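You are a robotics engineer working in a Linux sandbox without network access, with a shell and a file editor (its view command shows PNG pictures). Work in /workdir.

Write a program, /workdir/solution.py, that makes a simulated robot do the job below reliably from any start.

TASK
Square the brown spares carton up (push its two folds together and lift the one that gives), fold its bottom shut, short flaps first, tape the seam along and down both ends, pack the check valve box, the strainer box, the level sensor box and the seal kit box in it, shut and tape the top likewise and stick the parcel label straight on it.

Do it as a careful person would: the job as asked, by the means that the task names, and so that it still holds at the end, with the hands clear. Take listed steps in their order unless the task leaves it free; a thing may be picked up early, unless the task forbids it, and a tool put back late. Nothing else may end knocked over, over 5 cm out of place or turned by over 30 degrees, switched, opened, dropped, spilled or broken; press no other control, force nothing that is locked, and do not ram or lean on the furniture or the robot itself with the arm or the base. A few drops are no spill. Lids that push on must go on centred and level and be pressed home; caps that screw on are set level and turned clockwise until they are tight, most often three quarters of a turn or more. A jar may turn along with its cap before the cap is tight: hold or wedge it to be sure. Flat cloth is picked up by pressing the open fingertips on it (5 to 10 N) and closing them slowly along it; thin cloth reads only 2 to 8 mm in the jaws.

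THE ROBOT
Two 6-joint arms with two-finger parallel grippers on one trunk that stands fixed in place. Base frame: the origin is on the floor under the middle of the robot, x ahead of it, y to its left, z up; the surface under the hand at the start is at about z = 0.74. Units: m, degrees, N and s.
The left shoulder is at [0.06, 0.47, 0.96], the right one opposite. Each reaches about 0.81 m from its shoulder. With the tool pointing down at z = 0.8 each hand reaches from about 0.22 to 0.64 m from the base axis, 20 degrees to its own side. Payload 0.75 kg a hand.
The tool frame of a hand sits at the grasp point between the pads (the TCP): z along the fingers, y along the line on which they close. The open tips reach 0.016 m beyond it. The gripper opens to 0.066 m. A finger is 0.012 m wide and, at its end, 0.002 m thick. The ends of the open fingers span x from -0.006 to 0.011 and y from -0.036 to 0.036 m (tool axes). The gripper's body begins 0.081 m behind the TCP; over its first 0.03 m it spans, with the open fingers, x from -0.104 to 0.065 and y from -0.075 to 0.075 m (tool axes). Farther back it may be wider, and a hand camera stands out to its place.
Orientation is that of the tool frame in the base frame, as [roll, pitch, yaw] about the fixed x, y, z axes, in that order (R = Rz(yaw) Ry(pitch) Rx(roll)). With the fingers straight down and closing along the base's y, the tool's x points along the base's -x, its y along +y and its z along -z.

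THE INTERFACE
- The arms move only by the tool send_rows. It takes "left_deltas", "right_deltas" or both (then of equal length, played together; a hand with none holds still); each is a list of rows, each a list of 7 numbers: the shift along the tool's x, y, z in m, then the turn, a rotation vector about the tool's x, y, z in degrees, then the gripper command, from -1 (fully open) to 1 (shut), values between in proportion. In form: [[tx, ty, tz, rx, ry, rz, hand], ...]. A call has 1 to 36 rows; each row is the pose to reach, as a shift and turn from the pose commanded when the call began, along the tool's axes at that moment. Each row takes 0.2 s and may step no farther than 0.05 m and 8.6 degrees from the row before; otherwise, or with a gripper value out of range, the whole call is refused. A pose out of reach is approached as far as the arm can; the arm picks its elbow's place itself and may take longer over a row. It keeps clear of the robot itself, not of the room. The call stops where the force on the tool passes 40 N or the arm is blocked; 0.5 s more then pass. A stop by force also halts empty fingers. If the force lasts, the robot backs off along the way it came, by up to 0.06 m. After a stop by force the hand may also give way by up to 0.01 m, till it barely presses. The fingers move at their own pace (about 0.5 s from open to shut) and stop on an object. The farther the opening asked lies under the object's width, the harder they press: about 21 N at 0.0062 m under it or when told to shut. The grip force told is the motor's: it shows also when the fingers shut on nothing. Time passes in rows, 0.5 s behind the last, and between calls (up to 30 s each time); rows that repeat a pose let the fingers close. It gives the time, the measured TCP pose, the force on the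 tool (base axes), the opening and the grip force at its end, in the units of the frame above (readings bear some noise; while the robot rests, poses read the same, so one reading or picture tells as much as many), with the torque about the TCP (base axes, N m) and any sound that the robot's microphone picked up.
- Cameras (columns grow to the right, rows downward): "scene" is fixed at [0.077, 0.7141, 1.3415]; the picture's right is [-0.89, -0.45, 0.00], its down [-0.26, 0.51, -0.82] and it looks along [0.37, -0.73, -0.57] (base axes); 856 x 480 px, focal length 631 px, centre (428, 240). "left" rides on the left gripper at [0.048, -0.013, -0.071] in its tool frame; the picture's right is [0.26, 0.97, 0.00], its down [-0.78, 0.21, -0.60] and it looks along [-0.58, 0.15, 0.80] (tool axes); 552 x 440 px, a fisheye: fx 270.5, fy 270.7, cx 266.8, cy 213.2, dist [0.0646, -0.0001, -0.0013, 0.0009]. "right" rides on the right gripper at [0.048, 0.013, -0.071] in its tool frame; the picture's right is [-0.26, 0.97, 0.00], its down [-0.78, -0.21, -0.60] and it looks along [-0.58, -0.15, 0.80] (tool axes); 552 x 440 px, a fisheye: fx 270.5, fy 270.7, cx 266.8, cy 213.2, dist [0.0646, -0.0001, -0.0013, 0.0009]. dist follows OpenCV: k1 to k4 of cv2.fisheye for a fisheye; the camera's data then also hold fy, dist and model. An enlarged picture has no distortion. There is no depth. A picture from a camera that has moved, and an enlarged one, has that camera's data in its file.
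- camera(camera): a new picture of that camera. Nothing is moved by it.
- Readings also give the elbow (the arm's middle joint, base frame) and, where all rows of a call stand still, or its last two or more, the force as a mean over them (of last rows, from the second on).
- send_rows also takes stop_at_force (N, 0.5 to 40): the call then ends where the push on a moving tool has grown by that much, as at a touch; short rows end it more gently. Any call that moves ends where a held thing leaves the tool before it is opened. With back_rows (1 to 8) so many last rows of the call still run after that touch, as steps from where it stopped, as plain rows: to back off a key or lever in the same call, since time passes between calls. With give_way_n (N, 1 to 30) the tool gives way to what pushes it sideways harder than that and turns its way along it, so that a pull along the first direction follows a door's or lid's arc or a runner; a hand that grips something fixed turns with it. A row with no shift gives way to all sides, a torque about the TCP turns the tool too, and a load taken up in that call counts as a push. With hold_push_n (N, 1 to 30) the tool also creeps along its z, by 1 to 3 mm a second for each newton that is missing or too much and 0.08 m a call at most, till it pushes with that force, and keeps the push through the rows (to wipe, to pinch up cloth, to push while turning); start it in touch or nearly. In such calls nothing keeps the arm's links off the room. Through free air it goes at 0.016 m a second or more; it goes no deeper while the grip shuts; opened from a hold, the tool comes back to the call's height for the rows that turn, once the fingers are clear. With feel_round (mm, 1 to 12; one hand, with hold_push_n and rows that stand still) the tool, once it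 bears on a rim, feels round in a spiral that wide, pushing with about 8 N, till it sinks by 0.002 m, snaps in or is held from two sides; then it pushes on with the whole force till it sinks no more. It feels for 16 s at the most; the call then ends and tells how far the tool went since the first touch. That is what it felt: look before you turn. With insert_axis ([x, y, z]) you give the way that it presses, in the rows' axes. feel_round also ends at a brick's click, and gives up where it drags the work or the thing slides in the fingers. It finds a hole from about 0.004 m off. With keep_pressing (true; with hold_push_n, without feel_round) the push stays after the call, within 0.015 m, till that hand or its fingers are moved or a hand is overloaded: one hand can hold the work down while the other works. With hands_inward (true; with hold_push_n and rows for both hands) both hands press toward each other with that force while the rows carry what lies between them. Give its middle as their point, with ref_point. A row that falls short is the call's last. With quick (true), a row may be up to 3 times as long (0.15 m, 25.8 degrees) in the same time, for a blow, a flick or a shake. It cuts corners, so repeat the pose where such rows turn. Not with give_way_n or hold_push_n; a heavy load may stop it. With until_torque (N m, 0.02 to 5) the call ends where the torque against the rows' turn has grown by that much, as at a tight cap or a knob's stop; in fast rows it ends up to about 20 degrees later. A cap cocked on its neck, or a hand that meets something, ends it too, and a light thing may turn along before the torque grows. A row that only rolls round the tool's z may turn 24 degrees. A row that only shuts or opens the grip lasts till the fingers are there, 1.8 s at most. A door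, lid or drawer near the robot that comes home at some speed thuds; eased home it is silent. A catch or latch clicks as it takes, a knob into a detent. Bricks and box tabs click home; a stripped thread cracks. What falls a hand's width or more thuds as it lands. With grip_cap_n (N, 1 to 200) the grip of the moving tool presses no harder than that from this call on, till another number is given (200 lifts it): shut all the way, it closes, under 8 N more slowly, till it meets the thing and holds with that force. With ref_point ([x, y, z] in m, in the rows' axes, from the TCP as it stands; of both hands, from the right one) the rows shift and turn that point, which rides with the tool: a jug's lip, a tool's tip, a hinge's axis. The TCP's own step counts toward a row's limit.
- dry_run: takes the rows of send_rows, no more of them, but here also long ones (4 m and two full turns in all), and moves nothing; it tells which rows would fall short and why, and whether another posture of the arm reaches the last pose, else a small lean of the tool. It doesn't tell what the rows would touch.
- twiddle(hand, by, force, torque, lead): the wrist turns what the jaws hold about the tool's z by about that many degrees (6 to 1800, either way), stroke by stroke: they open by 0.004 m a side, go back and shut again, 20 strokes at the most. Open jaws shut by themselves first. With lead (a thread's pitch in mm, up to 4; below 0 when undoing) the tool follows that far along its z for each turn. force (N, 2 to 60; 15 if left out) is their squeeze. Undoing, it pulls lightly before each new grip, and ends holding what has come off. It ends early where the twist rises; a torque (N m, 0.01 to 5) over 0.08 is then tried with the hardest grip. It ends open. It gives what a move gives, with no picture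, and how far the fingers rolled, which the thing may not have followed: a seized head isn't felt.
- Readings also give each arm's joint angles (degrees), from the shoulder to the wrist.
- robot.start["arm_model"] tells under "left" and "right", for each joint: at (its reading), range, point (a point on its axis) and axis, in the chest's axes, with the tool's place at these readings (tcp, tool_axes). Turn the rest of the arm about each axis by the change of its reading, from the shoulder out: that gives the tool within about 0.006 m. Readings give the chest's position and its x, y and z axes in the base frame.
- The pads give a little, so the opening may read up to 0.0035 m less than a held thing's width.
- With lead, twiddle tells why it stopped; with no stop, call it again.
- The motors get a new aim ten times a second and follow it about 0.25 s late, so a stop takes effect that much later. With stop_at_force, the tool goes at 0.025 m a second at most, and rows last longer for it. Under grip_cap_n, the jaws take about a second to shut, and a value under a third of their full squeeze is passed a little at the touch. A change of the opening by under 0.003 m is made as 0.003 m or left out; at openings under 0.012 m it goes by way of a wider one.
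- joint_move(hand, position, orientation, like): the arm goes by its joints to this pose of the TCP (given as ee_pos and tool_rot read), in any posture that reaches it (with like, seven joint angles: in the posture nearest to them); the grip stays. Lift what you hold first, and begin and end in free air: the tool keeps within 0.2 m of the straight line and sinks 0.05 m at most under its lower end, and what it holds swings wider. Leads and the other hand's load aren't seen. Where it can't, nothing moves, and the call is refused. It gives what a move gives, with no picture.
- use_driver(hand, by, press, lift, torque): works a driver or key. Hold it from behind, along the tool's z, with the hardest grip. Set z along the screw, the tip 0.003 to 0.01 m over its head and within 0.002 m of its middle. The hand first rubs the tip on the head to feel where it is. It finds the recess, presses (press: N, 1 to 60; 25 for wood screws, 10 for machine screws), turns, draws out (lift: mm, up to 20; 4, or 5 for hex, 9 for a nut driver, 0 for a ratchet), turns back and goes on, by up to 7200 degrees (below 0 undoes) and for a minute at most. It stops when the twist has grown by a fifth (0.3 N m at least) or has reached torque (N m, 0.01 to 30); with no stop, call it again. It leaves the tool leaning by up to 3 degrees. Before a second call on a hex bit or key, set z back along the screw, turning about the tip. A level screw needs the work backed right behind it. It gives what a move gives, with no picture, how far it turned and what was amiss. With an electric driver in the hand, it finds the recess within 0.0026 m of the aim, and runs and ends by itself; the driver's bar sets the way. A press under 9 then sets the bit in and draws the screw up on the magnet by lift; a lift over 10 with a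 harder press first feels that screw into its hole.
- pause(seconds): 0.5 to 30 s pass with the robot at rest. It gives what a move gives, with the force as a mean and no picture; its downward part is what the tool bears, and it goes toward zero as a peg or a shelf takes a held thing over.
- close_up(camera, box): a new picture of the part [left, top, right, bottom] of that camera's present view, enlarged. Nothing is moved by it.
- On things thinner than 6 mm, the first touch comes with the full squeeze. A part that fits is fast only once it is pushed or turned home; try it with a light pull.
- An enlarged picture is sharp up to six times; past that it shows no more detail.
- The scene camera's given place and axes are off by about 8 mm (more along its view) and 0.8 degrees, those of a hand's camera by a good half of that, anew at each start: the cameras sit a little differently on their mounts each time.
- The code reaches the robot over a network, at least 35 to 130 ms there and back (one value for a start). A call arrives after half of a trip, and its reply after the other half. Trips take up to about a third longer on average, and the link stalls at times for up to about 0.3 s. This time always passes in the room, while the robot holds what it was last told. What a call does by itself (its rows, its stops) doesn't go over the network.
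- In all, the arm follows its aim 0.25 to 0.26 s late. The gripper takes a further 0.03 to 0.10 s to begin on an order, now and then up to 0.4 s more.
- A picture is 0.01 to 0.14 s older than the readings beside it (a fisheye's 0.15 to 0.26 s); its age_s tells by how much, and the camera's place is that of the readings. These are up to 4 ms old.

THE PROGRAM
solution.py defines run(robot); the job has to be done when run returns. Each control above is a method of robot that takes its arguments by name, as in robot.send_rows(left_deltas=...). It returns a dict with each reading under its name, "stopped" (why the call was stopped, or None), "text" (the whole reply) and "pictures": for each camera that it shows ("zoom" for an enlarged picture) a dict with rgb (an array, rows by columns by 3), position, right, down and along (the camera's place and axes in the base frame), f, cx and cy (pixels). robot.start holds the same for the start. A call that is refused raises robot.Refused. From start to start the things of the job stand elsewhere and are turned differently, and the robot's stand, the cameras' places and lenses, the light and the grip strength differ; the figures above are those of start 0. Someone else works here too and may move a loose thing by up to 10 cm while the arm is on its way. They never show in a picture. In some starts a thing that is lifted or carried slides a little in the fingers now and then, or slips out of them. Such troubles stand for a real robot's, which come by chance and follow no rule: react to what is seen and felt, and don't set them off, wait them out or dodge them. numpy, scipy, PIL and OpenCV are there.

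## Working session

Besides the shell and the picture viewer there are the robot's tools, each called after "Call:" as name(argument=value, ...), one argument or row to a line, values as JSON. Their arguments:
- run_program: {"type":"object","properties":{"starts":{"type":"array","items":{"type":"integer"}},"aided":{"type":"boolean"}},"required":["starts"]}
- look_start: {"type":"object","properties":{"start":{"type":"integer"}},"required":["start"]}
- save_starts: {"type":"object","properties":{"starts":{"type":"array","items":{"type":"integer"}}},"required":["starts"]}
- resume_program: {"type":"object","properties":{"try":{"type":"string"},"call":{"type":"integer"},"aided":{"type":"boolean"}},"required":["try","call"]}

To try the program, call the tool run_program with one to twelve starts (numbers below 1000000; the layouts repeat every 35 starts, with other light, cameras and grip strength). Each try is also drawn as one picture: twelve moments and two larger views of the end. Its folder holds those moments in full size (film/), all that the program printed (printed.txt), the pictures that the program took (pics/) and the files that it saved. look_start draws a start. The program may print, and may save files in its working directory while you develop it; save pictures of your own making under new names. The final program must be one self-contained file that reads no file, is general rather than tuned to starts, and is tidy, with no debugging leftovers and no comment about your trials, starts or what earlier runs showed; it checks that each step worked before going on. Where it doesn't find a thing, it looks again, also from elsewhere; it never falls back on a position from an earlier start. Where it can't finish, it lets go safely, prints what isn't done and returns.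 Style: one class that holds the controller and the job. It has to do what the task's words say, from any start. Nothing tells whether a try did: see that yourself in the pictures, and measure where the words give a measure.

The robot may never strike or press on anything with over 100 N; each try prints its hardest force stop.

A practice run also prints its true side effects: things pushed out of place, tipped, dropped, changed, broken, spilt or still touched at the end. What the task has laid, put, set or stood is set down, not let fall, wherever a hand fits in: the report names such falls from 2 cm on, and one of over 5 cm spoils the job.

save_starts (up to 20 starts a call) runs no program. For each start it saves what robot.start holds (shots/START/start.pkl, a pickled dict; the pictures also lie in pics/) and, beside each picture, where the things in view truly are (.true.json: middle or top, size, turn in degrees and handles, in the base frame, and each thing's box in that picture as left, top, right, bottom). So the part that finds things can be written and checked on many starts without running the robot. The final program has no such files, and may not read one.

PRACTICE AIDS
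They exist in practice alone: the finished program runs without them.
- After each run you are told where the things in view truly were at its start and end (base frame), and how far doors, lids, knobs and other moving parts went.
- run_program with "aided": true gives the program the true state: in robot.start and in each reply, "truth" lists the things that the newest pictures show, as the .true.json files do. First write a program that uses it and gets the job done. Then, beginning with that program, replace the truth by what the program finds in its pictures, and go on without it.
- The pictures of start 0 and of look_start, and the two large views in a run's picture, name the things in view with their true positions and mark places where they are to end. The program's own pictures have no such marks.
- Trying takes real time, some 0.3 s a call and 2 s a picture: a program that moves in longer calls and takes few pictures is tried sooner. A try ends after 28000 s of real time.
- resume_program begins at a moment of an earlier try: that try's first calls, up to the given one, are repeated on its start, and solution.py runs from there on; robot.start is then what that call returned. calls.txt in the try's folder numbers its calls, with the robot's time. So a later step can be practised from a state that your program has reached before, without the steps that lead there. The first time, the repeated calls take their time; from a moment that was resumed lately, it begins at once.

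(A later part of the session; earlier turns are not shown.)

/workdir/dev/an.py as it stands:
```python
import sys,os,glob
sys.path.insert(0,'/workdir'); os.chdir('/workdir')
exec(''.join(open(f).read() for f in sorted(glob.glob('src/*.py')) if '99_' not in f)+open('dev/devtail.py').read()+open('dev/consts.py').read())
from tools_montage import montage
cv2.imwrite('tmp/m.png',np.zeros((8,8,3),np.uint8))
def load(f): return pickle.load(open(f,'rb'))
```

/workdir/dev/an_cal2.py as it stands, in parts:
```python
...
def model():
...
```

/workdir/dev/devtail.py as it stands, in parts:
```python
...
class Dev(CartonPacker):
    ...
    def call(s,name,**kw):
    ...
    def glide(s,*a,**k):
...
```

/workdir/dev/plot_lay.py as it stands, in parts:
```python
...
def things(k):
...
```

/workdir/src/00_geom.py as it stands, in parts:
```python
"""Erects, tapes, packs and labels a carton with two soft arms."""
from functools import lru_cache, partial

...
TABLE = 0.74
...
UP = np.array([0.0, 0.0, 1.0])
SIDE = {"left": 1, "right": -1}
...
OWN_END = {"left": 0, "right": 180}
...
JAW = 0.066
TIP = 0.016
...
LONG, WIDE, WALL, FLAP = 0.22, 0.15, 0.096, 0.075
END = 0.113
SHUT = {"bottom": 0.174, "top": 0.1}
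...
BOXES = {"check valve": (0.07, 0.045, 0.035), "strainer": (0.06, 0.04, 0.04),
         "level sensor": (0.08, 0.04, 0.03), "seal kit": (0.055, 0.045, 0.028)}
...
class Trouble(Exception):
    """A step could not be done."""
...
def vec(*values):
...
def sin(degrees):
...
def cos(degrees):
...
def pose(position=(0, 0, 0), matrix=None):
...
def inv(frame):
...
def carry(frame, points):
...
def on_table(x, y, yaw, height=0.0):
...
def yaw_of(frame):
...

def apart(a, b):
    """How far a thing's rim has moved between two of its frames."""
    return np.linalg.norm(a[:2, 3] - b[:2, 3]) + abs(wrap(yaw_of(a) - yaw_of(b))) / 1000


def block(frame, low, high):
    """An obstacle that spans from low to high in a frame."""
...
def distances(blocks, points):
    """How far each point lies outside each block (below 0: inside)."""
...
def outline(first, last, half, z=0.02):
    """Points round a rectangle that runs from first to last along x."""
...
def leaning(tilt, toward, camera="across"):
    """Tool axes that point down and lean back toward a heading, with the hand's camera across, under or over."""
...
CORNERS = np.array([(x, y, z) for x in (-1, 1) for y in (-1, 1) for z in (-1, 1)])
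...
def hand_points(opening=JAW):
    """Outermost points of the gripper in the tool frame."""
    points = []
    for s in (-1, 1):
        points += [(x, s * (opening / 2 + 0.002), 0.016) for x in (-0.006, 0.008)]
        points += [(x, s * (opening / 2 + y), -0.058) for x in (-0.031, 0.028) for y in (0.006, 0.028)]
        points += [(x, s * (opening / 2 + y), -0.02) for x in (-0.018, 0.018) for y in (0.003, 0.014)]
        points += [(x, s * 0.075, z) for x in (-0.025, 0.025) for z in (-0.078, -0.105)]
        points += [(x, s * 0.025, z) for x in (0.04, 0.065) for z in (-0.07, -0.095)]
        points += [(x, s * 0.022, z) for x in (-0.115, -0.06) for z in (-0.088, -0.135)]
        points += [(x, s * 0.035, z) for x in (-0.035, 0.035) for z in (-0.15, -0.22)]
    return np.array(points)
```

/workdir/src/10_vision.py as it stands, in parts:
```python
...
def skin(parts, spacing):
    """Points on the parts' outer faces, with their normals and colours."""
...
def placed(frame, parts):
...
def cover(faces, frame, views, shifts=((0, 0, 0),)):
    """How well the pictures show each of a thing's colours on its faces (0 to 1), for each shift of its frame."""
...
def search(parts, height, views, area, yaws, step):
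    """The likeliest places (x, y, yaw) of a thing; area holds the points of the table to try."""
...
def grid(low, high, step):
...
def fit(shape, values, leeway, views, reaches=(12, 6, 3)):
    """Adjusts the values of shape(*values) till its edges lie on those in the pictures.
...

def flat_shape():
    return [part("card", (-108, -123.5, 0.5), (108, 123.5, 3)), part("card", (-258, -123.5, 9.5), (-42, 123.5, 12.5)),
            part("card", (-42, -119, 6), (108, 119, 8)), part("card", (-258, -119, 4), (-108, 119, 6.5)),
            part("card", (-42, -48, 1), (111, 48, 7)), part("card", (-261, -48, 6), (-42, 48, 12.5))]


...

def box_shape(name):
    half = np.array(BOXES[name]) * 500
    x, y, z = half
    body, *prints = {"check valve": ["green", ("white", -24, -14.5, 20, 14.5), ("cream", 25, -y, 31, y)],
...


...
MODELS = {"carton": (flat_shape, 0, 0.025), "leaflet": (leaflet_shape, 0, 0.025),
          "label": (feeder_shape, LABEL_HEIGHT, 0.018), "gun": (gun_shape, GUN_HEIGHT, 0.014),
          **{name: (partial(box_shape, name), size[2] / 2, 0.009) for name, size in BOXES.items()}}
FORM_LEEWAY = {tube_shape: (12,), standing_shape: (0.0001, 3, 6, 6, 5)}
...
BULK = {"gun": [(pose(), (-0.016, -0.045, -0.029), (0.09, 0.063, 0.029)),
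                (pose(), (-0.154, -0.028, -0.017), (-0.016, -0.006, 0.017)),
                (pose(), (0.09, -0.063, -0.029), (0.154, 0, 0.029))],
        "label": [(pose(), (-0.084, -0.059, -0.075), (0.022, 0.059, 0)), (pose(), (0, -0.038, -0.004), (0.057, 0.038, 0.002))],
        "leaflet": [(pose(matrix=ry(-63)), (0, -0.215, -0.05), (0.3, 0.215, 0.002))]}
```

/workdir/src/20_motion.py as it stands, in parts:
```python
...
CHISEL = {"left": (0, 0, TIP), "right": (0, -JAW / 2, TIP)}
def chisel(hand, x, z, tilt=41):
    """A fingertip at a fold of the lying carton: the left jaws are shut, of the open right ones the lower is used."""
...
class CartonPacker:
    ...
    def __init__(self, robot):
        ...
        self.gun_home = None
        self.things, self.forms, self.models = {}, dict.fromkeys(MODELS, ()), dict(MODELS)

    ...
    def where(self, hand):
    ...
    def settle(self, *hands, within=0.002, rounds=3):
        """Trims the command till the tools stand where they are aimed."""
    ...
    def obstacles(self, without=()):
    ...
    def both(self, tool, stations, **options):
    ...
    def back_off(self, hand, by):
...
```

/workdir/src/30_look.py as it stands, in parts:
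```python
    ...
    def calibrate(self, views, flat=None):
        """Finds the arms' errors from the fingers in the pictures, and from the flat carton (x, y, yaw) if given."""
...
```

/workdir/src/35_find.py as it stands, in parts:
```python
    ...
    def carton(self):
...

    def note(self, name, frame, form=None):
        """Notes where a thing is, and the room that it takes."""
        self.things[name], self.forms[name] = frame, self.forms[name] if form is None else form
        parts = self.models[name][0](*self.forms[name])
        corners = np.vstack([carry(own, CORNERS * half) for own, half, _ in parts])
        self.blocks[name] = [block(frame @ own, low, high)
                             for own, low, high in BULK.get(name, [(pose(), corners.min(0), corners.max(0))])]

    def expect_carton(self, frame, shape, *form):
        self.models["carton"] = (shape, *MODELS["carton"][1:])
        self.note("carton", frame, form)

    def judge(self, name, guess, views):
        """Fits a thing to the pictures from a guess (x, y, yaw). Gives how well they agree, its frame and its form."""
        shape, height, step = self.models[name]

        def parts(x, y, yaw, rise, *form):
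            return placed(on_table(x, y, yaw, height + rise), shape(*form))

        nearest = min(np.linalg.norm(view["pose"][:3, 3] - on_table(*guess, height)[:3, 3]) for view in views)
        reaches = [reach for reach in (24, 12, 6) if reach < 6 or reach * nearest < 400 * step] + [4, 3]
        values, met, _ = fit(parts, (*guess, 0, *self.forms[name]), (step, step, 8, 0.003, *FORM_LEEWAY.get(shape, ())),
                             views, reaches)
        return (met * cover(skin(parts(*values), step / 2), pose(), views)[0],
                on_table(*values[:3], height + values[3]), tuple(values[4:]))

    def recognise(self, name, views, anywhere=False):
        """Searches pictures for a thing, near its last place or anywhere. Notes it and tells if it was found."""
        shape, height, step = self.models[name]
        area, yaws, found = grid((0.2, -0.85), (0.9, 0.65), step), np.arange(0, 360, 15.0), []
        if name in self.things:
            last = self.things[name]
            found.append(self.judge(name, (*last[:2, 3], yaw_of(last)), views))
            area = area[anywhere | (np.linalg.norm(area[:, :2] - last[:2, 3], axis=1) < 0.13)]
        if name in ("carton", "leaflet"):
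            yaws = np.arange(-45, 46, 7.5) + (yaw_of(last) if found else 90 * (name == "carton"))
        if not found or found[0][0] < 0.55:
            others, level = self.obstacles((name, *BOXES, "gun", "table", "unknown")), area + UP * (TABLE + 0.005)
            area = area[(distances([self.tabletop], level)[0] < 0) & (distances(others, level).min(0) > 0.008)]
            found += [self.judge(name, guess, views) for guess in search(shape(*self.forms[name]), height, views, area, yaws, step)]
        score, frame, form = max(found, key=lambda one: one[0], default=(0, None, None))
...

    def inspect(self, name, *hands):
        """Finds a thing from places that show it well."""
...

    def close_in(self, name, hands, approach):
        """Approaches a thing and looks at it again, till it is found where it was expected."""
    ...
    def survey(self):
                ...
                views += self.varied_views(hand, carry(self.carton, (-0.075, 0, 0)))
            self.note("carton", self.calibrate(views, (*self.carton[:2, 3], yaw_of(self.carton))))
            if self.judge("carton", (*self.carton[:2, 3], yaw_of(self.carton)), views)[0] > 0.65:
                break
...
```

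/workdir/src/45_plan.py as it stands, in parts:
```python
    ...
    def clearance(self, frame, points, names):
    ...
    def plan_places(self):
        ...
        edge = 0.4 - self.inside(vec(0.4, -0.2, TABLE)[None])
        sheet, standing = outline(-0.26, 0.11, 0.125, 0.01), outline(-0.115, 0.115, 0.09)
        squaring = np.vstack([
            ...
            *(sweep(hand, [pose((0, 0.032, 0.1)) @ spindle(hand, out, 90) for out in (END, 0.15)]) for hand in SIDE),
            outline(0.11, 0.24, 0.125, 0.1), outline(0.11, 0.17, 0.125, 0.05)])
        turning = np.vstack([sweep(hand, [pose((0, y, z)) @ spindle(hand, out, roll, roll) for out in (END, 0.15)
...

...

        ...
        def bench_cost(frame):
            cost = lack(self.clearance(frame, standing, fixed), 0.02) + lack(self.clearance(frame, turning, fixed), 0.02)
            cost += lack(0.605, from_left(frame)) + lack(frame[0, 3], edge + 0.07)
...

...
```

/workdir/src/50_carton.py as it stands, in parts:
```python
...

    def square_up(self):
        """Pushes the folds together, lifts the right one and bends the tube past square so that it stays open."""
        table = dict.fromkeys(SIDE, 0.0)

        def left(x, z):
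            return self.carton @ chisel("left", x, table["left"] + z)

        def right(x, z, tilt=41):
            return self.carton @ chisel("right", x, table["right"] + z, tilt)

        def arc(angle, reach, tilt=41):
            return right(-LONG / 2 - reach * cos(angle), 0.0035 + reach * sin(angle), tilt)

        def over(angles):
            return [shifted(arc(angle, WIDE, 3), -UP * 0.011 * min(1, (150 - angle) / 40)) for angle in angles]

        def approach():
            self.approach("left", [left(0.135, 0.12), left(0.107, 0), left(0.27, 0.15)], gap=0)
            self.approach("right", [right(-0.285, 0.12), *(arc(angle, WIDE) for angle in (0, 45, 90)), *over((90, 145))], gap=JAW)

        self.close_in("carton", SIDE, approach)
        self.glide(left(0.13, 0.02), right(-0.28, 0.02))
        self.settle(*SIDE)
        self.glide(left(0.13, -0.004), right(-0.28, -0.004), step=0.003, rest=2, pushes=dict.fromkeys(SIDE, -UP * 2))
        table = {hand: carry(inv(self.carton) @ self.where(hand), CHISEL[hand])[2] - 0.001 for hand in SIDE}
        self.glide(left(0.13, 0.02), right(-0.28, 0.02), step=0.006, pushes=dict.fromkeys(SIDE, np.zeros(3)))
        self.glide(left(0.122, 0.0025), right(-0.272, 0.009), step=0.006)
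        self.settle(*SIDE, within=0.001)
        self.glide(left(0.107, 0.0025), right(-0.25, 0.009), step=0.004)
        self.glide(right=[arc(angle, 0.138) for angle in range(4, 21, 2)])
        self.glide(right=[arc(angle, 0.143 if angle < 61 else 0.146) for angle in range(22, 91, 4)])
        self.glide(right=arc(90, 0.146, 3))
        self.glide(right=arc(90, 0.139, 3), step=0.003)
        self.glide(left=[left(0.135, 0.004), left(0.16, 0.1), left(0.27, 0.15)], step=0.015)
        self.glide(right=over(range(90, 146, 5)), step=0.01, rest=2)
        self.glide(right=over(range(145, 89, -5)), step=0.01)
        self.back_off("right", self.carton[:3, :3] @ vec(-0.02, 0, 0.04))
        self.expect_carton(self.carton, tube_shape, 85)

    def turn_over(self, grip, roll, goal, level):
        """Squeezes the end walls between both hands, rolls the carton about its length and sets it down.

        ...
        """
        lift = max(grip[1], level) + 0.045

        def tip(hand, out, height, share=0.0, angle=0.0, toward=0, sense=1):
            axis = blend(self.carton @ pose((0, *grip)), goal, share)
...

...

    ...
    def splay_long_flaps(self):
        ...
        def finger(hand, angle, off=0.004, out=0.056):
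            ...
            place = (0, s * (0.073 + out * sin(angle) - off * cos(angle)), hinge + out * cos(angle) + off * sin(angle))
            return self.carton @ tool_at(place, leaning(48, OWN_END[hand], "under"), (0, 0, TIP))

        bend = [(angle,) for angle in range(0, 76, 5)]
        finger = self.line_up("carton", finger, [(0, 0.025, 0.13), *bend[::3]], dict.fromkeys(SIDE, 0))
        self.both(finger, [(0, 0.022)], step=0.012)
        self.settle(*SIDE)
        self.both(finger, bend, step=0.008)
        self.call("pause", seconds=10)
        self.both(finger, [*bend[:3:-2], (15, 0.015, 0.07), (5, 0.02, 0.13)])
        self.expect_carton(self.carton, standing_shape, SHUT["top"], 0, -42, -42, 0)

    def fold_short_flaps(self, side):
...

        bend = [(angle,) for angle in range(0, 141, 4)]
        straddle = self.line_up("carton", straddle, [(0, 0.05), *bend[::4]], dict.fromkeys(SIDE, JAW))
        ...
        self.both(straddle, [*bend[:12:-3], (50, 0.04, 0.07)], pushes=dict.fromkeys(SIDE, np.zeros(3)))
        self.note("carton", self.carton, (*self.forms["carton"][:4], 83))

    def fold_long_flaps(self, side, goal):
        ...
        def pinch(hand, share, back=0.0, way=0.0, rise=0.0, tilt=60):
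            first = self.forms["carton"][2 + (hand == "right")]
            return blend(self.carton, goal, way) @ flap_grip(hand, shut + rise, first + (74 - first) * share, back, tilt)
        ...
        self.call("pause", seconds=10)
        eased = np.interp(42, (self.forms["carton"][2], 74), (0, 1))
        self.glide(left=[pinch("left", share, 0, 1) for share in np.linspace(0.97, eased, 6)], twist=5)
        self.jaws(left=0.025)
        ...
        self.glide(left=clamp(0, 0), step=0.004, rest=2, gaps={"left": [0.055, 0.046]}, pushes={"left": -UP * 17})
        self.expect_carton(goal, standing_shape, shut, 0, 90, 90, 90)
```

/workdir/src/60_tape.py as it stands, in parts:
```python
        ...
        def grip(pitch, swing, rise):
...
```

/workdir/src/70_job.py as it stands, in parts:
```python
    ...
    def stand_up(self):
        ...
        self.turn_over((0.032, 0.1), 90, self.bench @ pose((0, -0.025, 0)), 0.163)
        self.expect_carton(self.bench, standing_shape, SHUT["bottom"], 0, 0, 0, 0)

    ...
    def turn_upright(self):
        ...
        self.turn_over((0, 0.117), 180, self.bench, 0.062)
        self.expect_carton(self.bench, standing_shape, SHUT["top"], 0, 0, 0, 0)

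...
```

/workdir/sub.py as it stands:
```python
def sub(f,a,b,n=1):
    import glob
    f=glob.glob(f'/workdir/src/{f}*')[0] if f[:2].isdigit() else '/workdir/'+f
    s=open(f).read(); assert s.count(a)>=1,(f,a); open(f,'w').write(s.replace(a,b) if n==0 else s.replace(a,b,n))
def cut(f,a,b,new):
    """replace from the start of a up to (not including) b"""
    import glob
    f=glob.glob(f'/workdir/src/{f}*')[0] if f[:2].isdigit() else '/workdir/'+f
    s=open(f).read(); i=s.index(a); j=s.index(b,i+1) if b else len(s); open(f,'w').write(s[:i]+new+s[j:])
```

View /workdir/tmp/m.png

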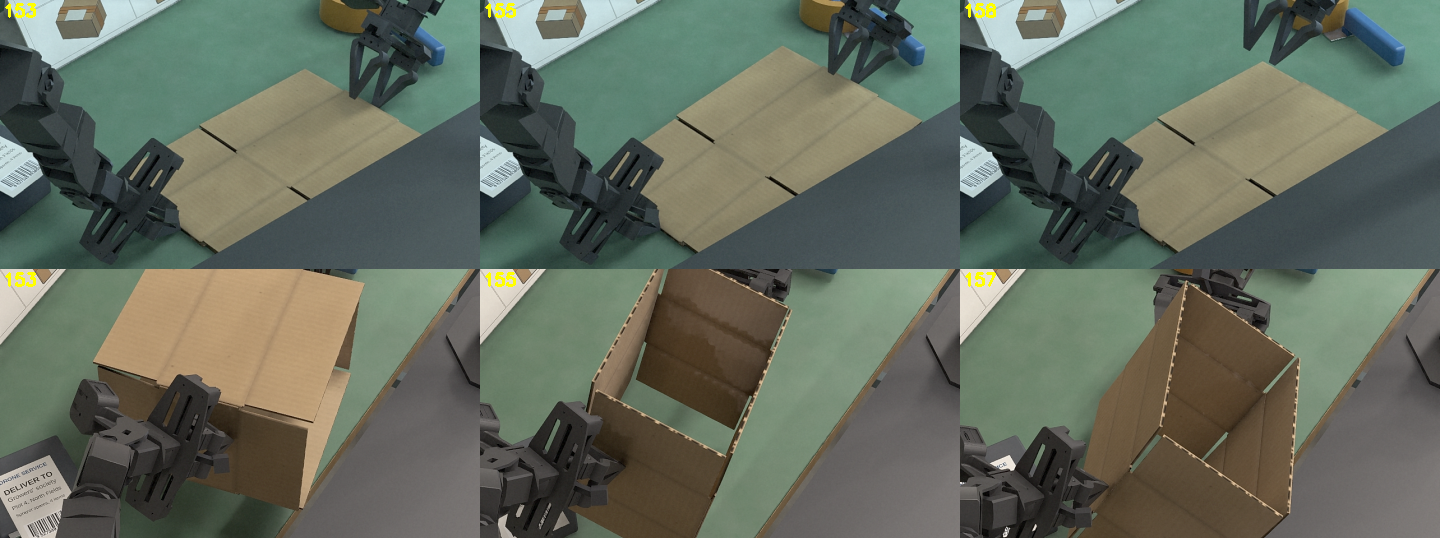

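```bash
cd /workdir && grep -E 'splay_lo' runs/054_start4/log.txt | sed 's/ B[^ ]*//'; ./pm 054_start4 3 0.75 287 290 293 $(grep -E '<.*tape_sea(46|49|50|51|53|58)' runs/054_start4/log.txt | tail -n 9 | sed 's/.*<\(.*\)>.*/\1/' | head -n 6 | tr '\n' ' '); grep -E 'tape_sea' runs/054_start4/log.txt | sed 's/ C .*//' | sed -n '/<45/,$p' | sed 's/le [^ ]* //' | tr '\n' ' '
```

```text
  <287> splay_lo11 le -0,-3,3 re 2,-0,2 C 8,-80,52 y0 t90 w87 T1/1/0/-0
  <290> splay_lo13 le -1,2,3 re 5,-5,35 C 16,-104,50 y1 t77 w87 T-15/-104/-0/-4
  <293> splay_lo15 le 0,3,-6 re -1,-0,-5 C 3,-130,52 y-14 t90 w87 T-6/-48/-0/-1
  <454> tape_sea41 re -0,2,7   <458> tape_sea43 re -1,-1,-2  ~ 459 tape_sea45 1rip   <460> tape_sea45 re -4,-0,4  ~ 461 tape_sea46 2rip   <462> tape_sea46 re 7,-4,0   <464> tape_sea47 re 6,-3,-2   <466> tape_sea48 re 7,0,-10  ~ 467 tape_sea49 1snap   <468> tape_sea49 re 5,2,-7   <470> tape_sea50 re 5,3,-8  ~ 471 tape_sea51 1rip   <472> tape_sea51 re 5,3,-8   <474> tape_sea52 re 5,3,-8  ~ 475 tape_sea53 4rip  ~ 476 tape_sea53 1rip   <477> tape_sea53 re 4,6,-12   <480> tape_sea54 re -3,1,4   <482> tape_sea56 re -5,-1,4  ~ 483 tape_sea57 1rip   <484> tape_sea57 re -2,-0,6  ~ 485 tape_sea58 2rip 1snap   <486> tape_sea58 re -1,0,6  ~ 487 tape_sea59 1rip 1snap   <488> tape_sea59 re -9,-1,-5   <490> tape_sea60 re -5,4,-4   <492> tape_sea61 re -0,1,-7   <494> tape_sea62 re -0,1,-6 
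```

View /workdir/tmp/m.png

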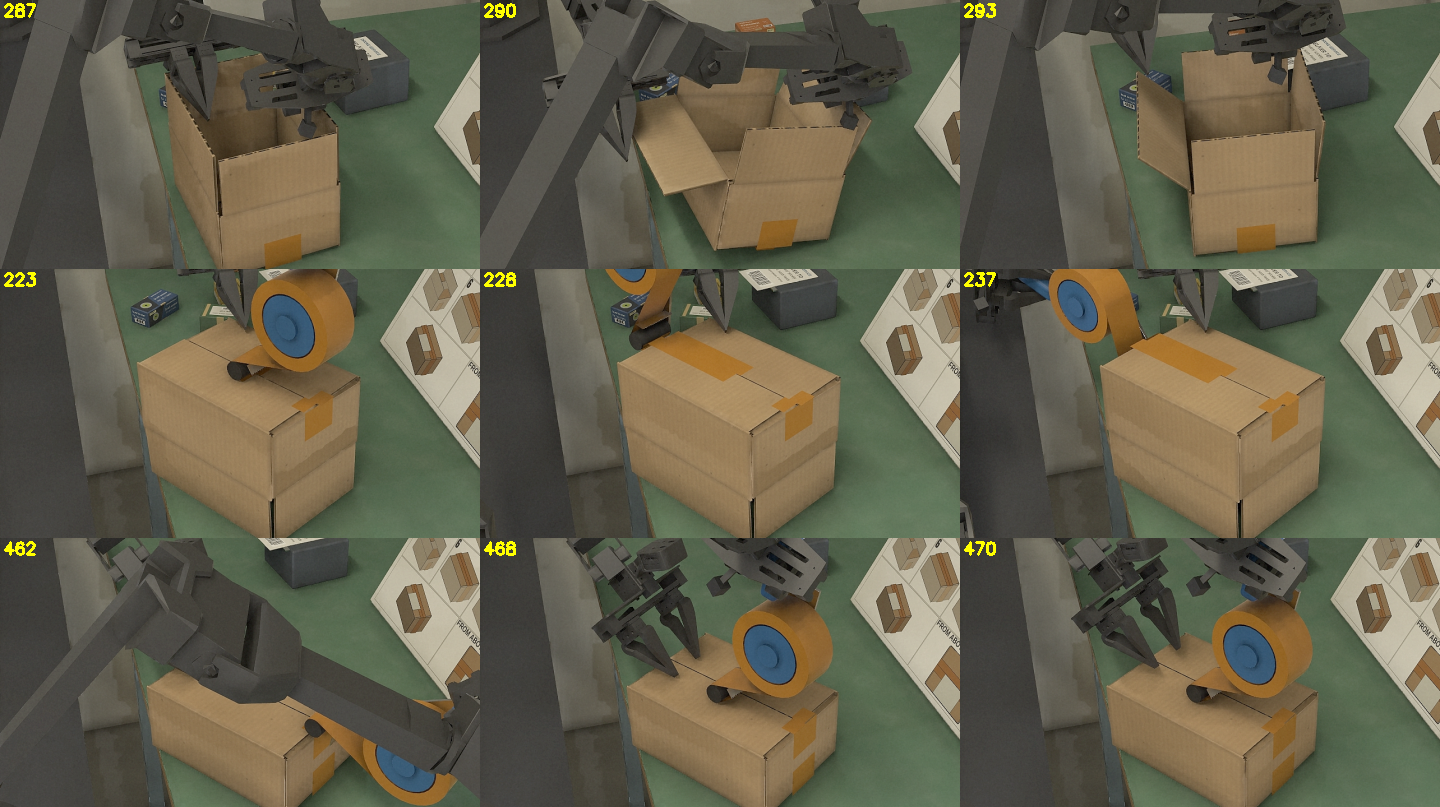

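```bash
cd /workdir
grep -n -A8 "def gun_truth" dev/*.py | head -24; grep -n "" runs/054_start33/log.txt | sed -n 10,40p | sed 's/ C .*//' | cut -c1-110
```

```text
10: places [(0.4, -0.14, 81), (0.32, -0.12, 93), (0.36, -0.05, 100)] edge 0.22
11: [42] check clo 43/43/6/5 mv -2,1,-1 err -2,-2,1,1
12: [54] level clo 66 mv -1,-0,0 err -2,2,-2,-0
13: [71] seal  clo 36/34/6/3 mv -1,-1,-0 err 2,-0,-1,0
14:  <73> drag_box19 le -1,-0,3 re -1,2,4
15:  <76> drag_box21 le 1,0,-0 re -1,2,4
16:  <78> drag_box22 le 3,-3,0 re -1,2,4
17:  <80> drag_box23 le 1,-0,-5 re -1,2,4
18: [82] seal  ins 39/38/6/4 mv -2,-1,-1 err 1,-3,1,-1
19: [84] seal  clo 32/26/7/5 mv -0,1,0 err 1,-1,-2,-0
20:  <86> drag_box19 le -1,0,3 re -1,2,4
21:  <89> drag_box21 le -7,0,8 re -1,2,4
22:  <91> drag_box22 le -6,-4,9 re -1,2,4
23:  <93> drag_box23 le -0,2,-5 re -1,2,4
24: [95] seal  ins 2/37/7/7 mv -2,59,2 err 2,-1,0,1
25: [97] seal  clo 35/36/5/10 mv 0,0,-0 err 2,-1,-2,1
26:  <99> drag_box19 le -1,1,3 re -1,2,4
27:  <102> drag_box21 le 1,-1,0 re -1,2,4
28:  <104> drag_box22 le 0,-2,1 re -1,2,4
29:  <106> drag_box23 le 2,1,-7 re -1,2,4
30: [108] seal  ins 43/43/1/4 mv -2,3,-2 err 2,-3,0,-1
31: [110] seal  clo 46/46/5/4 mv 1,2,0 err 3,-0,-1,-0
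32: [127] carto clo 83 mv 0,-1,0 err -1,1,-1,0
33:  <129> slide_fl11 le -1,0,3 re 1,-1,1
34:  <132> slide_fl13 le 2,2,-1 re 0,1,3
35:  <134> slide_fl14 le 3,-4,-2 re 1,-6,3
36:  <136> slide_fl15 le 1,1,-6 re -2,4,-4
37:== room call 136 t 264 wall 234
38: [140] carto clo 89 mv 1,-5,-0 err -1,1,-1,1
39:  <142> square_u21 le -1,0,1 re 0,-1,1
40:  <144> square_u23 le -0,-1,4 re -0,2,4
```

```bash
cd /workdir && cat dev/truthful.py | head -30; ./pm 054_start33 3 0.75 78 86 89 91 104 134
```

```text
(no output)
```

View /workdir/tmp/m.png

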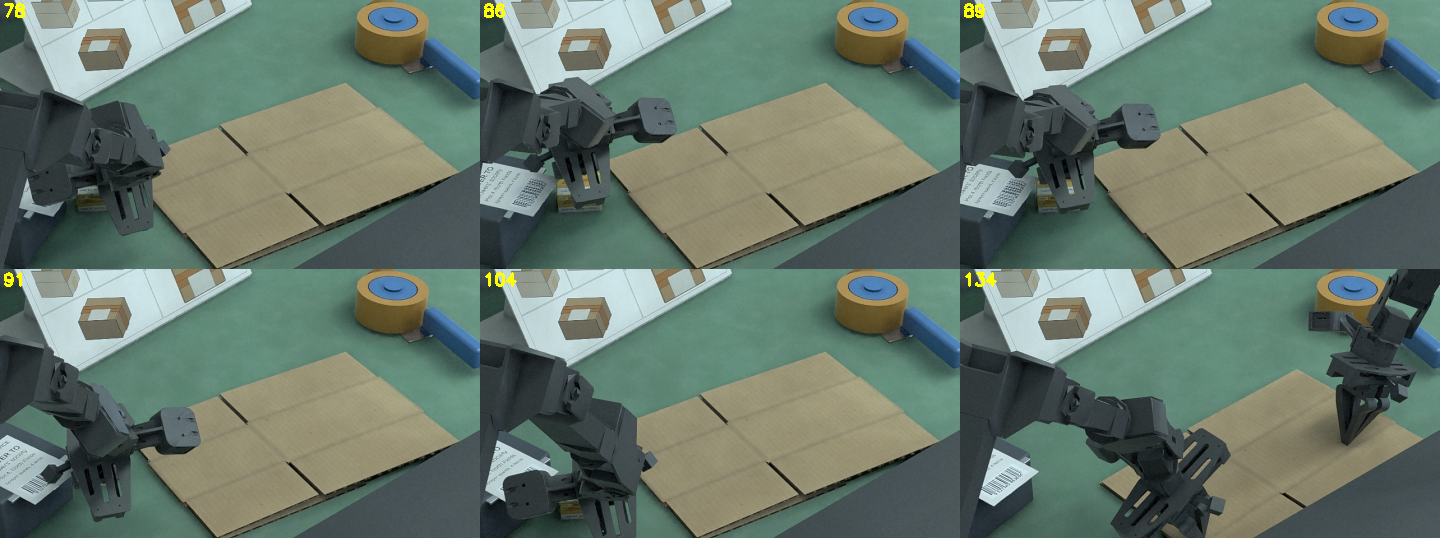

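```bash
cd /workdir && set -e && cat > tmp/e3.py <<'EOF'
from sub import *
# ---- forms carry their shape; alternatives
sub('20','''        self.things, self.forms, self.models = {}, dict.fromkeys(MODELS, ()), dict(MODELS)''','''        self.things, self.forms = {}, {name: model[:1] for name, model in MODELS.items()}
        self.mishaps = {name: [] for name in MODELS}
        self.holding = {hand: None for hand in SIDE}
        self.tries = 0''')
cut('35','''    def note(self, name''','''    def inspect(self''','''    def note(self, name, frame, form=None):
        """Notes where a thing is, and the room that it takes. A form is a shape followed by its values."""
        self.things[name], self.forms[name] = frame, form or self.forms[name]
        corners = np.vstack([carry(own, CORNERS * half) for own, half, _ in built(self.forms[name])])
        self.blocks[name] = [block(frame @ own, low, high)
                             for own, low, high in BULK.get(name, [(pose(), corners.min(0), corners.max(0))])]

    def expect_carton(self, frame, form, mishaps=()):
        """Notes how the carton should be after a step, and the other forms that it may have taken."""
        self.note("carton", frame, form)
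        self.mishaps["carton"] = list(mishaps)

    def judge(self, name, guess, form, views):
        """Fits a thing to the pictures from a guess (x, y, yaw). Gives how well they agree, its frame and its form."""
        (shape, *values), (_, height, step) = form, MODELS[name]

        def parts(x, y, yaw, rise, *values):
            return placed(on_table(x, y, yaw, height + rise), shape(*values))

        nearest = min(np.linalg.norm(view["pose"][:3, 3] - on_table(*guess, height)[:3, 3]) for view in views)
        reaches = [reach for reach in (24, 12, 6) if reach < 6 or reach * nearest < 400 * step] + [4, 3]
        values, met, _ = fit(parts, (*guess, 0, *values), (step, step, 8, 0.003, *FORM_LEEWAY.get(shape, ())), views, reaches)
        return (met * cover(skin(parts(*values), step / 2), pose(), views)[0],
                on_table(*values[:3], height + values[3]), (shape, *values[4:]))

    def recognise(self, name, views, anywhere=False):
        """Searches pictures for a thing, near its last place or anywhere. Notes it and tells if it was found."""
        (_, height, step), last = MODELS[name], self.things.get(name)
        area, yaws = grid((0.2, -0.85), (0.9, 0.65), step), np.arange(0, 360, 15.0)
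        if last is not None and not anywhere:
            area = area[np.linalg.norm(area[:, :2] - last[:2, 3], axis=1) < 0.13]
        if name in ("carton", "leaflet"):
            yaws = np.arange(-45, 46, 7.5) + (90 * (name == "carton") if last is None else yaw_of(last))
        others, level = self.obstacles((name, *BOXES, "gun", "table", "unknown")), area + UP * (TABLE + 0.005)
        area = area[(distances([self.tabletop], level)[0] < 0) & (distances(others, level).min(0) > 0.008)]
        best = (0, None, None)
        for searching in (True,) if last is None else (False, True):
            for form in [self.forms[name], *self.mishaps[name]]:
                if best[0] < 0.55:
                    guesses = search(built(form), height, views, area, yaws, step) if searching else [place_of(last)]
                    best = max([best, *(self.judge(name, guess, form, views) for guess in guesses)], key=lambda one: one[0])
        found = best[0] > (0.33 if name == "carton" else 0.2)
        if found:
            self.note(name, *best[1:])
        return found

''')
sub('35','''            self.note("carton", self.calibrate(views, (*self.carton[:2, 3], yaw_of(self.carton))))
            if self.judge("carton", (*self.carton[:2, 3], yaw_of(self.carton)), views)[0] > 0.65:''','''            self.note("carton", self.calibrate(views, place_of(self.carton)))
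            if self.judge("carton", place_of(self.carton), (flat_shape,), views)[0] > 0.65:''')
sub('00','''def apart(a, b):''','''def place_of(frame):
    return *frame[:2, 3], yaw_of(frame)


def apart(a, b):''')
sub('10','''def flat_shape():''','''def built(form):
    return form[0](*form[1:])


def flat_shape():''')
sub('10','(pose(), (0, -0.038, -0.004), (0.057, 0.038, 0.002))','(pose(), (0, -0.038, -0.05), (0.057, 0.038, 0.002))')
sub('00','''        points += [(x, s * 0.025, z) for x in (0.04, 0.065) for z in (-0.07, -0.095)]''','''        points += [(x, s * 0.025, z) for x in (0.04, 0.072) for z in (-0.066, -0.095)]''')
sub('00','''        points += [(x, s * 0.075, z) for x in (-0.025, 0.025) for z in (-0.078, -0.105)]''','''        points += [(x, s * y, z) for x in (-0.025, 0.025) for y, z in ((0.075, -0.078), (0.075, -0.105), (0.045, -0.078))]''')

cut('50','''    def square_up(self):''','''    def turn_over''','''    def square_up(self):
        """Pushes the folds together, lifts the right one and bends the tube past square so that it stays open."""
        table = dict.fromkeys(SIDE, 0.0)

        def left(x, z):
            return self.carton @ chisel("left", x, table["left"] + z)

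        def arc(angle, reach, tilt=41, rise=0.0):
            x, z = -LONG / 2 - reach * cos(angle), 0.0035 + reach * sin(angle)
            return self.carton @ chisel("right", x, table["right"] + z + rise, tilt)

        def over(angles):
            return [arc(angle, WIDE, 3, -0.011 * min(1, (150 - angle) / 40)) for angle in angles]

        def tips():
            return [carry(inv(self.carton) @ self.where(hand), CHISEL[hand]) for hand in SIDE]

        def span():
            return np.linalg.norm(np.subtract(*tips()))

        def approach():
            self.approach("left", [left(0.135, 0.12), left(0.107, 0), left(0.27, 0.15)], gap=0)
            self.approach("right", [arc(first, 0.175, rise=0.11), *(arc(angle, WIDE) for angle in np.linspace(first, 90, 4)),
                                    *over((90, 145))], gap=JAW)

        first = min(90, (*self.forms["carton"], 2)[1])
        self.close_in("carton", SIDE, approach)
        self.glide(left(0.13, 0.02), arc(first, 0.172, rise=0.012))
        self.settle(*SIDE)
        if first < 10:
            self.glide(left(0.13, -0.004), arc(0, 0.172, rise=-0.0075), step=0.003, rest=2, pushes=dict.fromkeys(SIDE, -UP * 2))
            table = {hand: tip[2] for hand, tip in zip(SIDE, tips())}
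            self.glide(left(0.13, 0.02), arc(first, 0.172, rise=0.012), step=0.006, pushes=dict.fromkeys(SIDE, np.zeros(3)))
        wanted = rise = (0, 0.002, -0.0015, 0.001, 0.003)[self.tries]
        for _ in range(3):
            self.glide(left(0.122, 0.001), arc(first, 0.164, rise=rise), step=0.005, pushes={"left": -UP})
            self.glide(left(0.106, 0.001), arc(first, 0.14, rise=rise), step=0.004)
            miss = carry(inv(self.carton) @ arc(first, 0.147, rise=wanted), CHISEL["right"])[2] - tips()[1][2]
            if abs(miss) < 0.001 or first > 10:
                break
            rise += 0.8 * miss
        shut = span()
        self.glide(right=[arc(angle, 0.135 + angle / 6000, rise=rise) for angle in np.arange(first, max(first, 34) + 1, 2)])
        if first < 10 and span() > shut - 0.009:
            self.glide(right=[arc(20, 0.148), arc(first, 0.148), arc(first, 0.17)], step=0.006)
            raise Trouble("the carton's folds did not give")
        self.glide(right=[arc(angle, 0.143 if angle < 61 else 0.146) for angle in np.linspace(max(first, 36), 90, 14)])
        self.glide(right=arc(90, 0.146, 3))
        self.glide(right=arc(90, 0.139, 3), step=0.003)
        self.expect_carton(self.carton, (tube_shape, 85), [(tube_shape, 55), (tube_shape, 25), (flat_shape,)])
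        self.glide(left=[left(0.135, 0.004), left(0.16, 0.1), left(0.27, 0.15)], step=0.015, pushes={"left": np.zeros(3)})
        self.glide(right=over(range(90, 146, 5)), step=0.01, rest=2)
        self.glide(right=over(range(145, 89, -5)), step=0.01)
        self.back_off("right", self.carton[:3, :3] @ vec(-0.02, 0, 0.04))

''')
sub('50','''        lift = max(grip[1], level) + 0.045

''','''        corners = np.vstack([carry(own, CORNERS * half) for own, half, _ in built(self.forms["carton"])]) - (0, *grip)
        lift = np.hypot(*corners[:, 1:].T).max() + 0.025
        if min(self.clearance(frame, outline(-END, END, lift, 0.06), self.things.keys() - {"carton"})
               for frame in (self.carton @ pose((0, grip[0], 0)), goal)) < 0.015:
            lift += 0.065

''')
sub('50','''leaning(48, OWN_END[hand], "under"), (0, 0, TIP))

        bend = [(angle,) for angle in range(0, 76, 5)]''','''leaning(36, OWN_END[hand], "under"), (0, 0, TIP))

        bend = [(angle,) for angle in range(0, 76, 5)]''')
sub('50','''        self.both(finger, bend, step=0.008)
        self.call("pause", seconds=10)
        self.both(finger, [*bend[:3:-2], (15, 0.015, 0.07), (5, 0.02, 0.13)])
        self.expect_carton(self.carton, standing_shape, SHUT["top"], 0, -42, -42, 0)''','''        self.both(finger, bend[:4], step=0.005, pushes=dict.fromkeys(SIDE, -UP * 3))
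        self.both(finger, bend[4:], step=0.008)
        self.call("pause", seconds=10)
        self.both(finger, [*bend[:3:-2], (15, 0.015, 0.07), (5, 0.02, 0.13)], pushes=dict.fromkeys(SIDE, np.zeros(3)))
        self.expect_carton(self.carton, standing("top", -42, -42), [standing("top", *pair) for pair in ((-10, -55), (-55, -10))])''')
sub('50','[(0, 0.025, 0.13), *bend[::3]]','[(0, 0.02, 0.13), *bend[::3]]')
sub('50','[(0, 0.022)], step=0.012','[(0, 0.02)], step=0.012')
sub('50','range(0, 141, 4)]','range(2, 147, 4)]')
sub('50','''self.note("carton", self.carton, (*self.forms["carton"][:4], 83))''','''form = self.forms["carton"]
        self.expect_carton(self.carton, (*form[:5], 86), [(*form[:5], 45), form])''')
sub('50','self.forms["carton"][2 + (hand == "right")]','self.forms["carton"][3 + (hand == "right")]')
sub('50','(self.forms["carton"][2], 74)','(self.forms["carton"][3], 74)')
sub('50','''        self.glide(left=[pinch("left", share, 0, 1) for share in np.linspace(0.97, eased, 6)], twist=5)''','''        with suppress(Trouble):
            self.glide(left=[pinch("left", share, 0, 1) for share in np.linspace(0.97, eased, 6)], twist=5)''')
sub('50','self.expect_carton(goal, standing_shape, shut, 0, 90, 90, 90)','self.expect_carton(goal, standing(side, 90, 90, 90), [standing(side, 50, 50, 88)])')
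sub('00','from functools import','from contextlib import suppress\nfrom functools import')
sub('10','''def box_shape(name):''','''def standing(side, near=0, far=0, short=0):
    """The form of the carton that stands with this side up."""
    return standing_shape, SHUT[side], 0, near, far, short


def box_shape(name):''')
sub('45','sheet, standing = outline','sheet, upright = outline')
sub('45','self.clearance(frame, standing, fixed)','self.clearance(frame, upright, fixed)')
sub('45','''            outline(0.11, 0.24, 0.125, 0.1), outline(0.11, 0.17, 0.125, 0.05)])''','''            *(outline(0, 0.11 + 1.1 * z, 0.125, z) for z in (0.03, 0.055, 0.08))])''')
sub('70','self.expect_carton(self.bench, standing_shape, SHUT["bottom"], 0, 0, 0, 0)','self.expect_carton(self.bench, standing("bottom"), [(tube_shape, 85)])')
sub('70','self.expect_carton(self.bench, standing_shape, SHUT["top"], 0, 0, 0, 0)','self.expect_carton(self.bench, standing("top"), [standing("bottom", 90, 90, 90)])')
EOF
PYTHONPATH=. python3 tmp/e3.py; grep -n "models" src/*.py dev/devtail.py dev/v0.py | cut -c1-170
```

```text
dev/devtail.py:21:    if name=='carton' and c.models[name][0] is standing_shape:
dev/devtail.py:59:        d={k:v for k,v in s.__dict__.items() if k not in('robot','reading','models','scores')}
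dev/devtail.py:60:        return {**d,'shape':s.models['carton'][0].__name__,'reading':{k:v for k,v in s.reading.items() if k not in('pictures','truth','text')}}
dev/devtail.py:100:    c.__dict__.update(d); c.models={**MODELS,'carton':(globals()[d['shape']],*MODELS['carton'][1:])}
```

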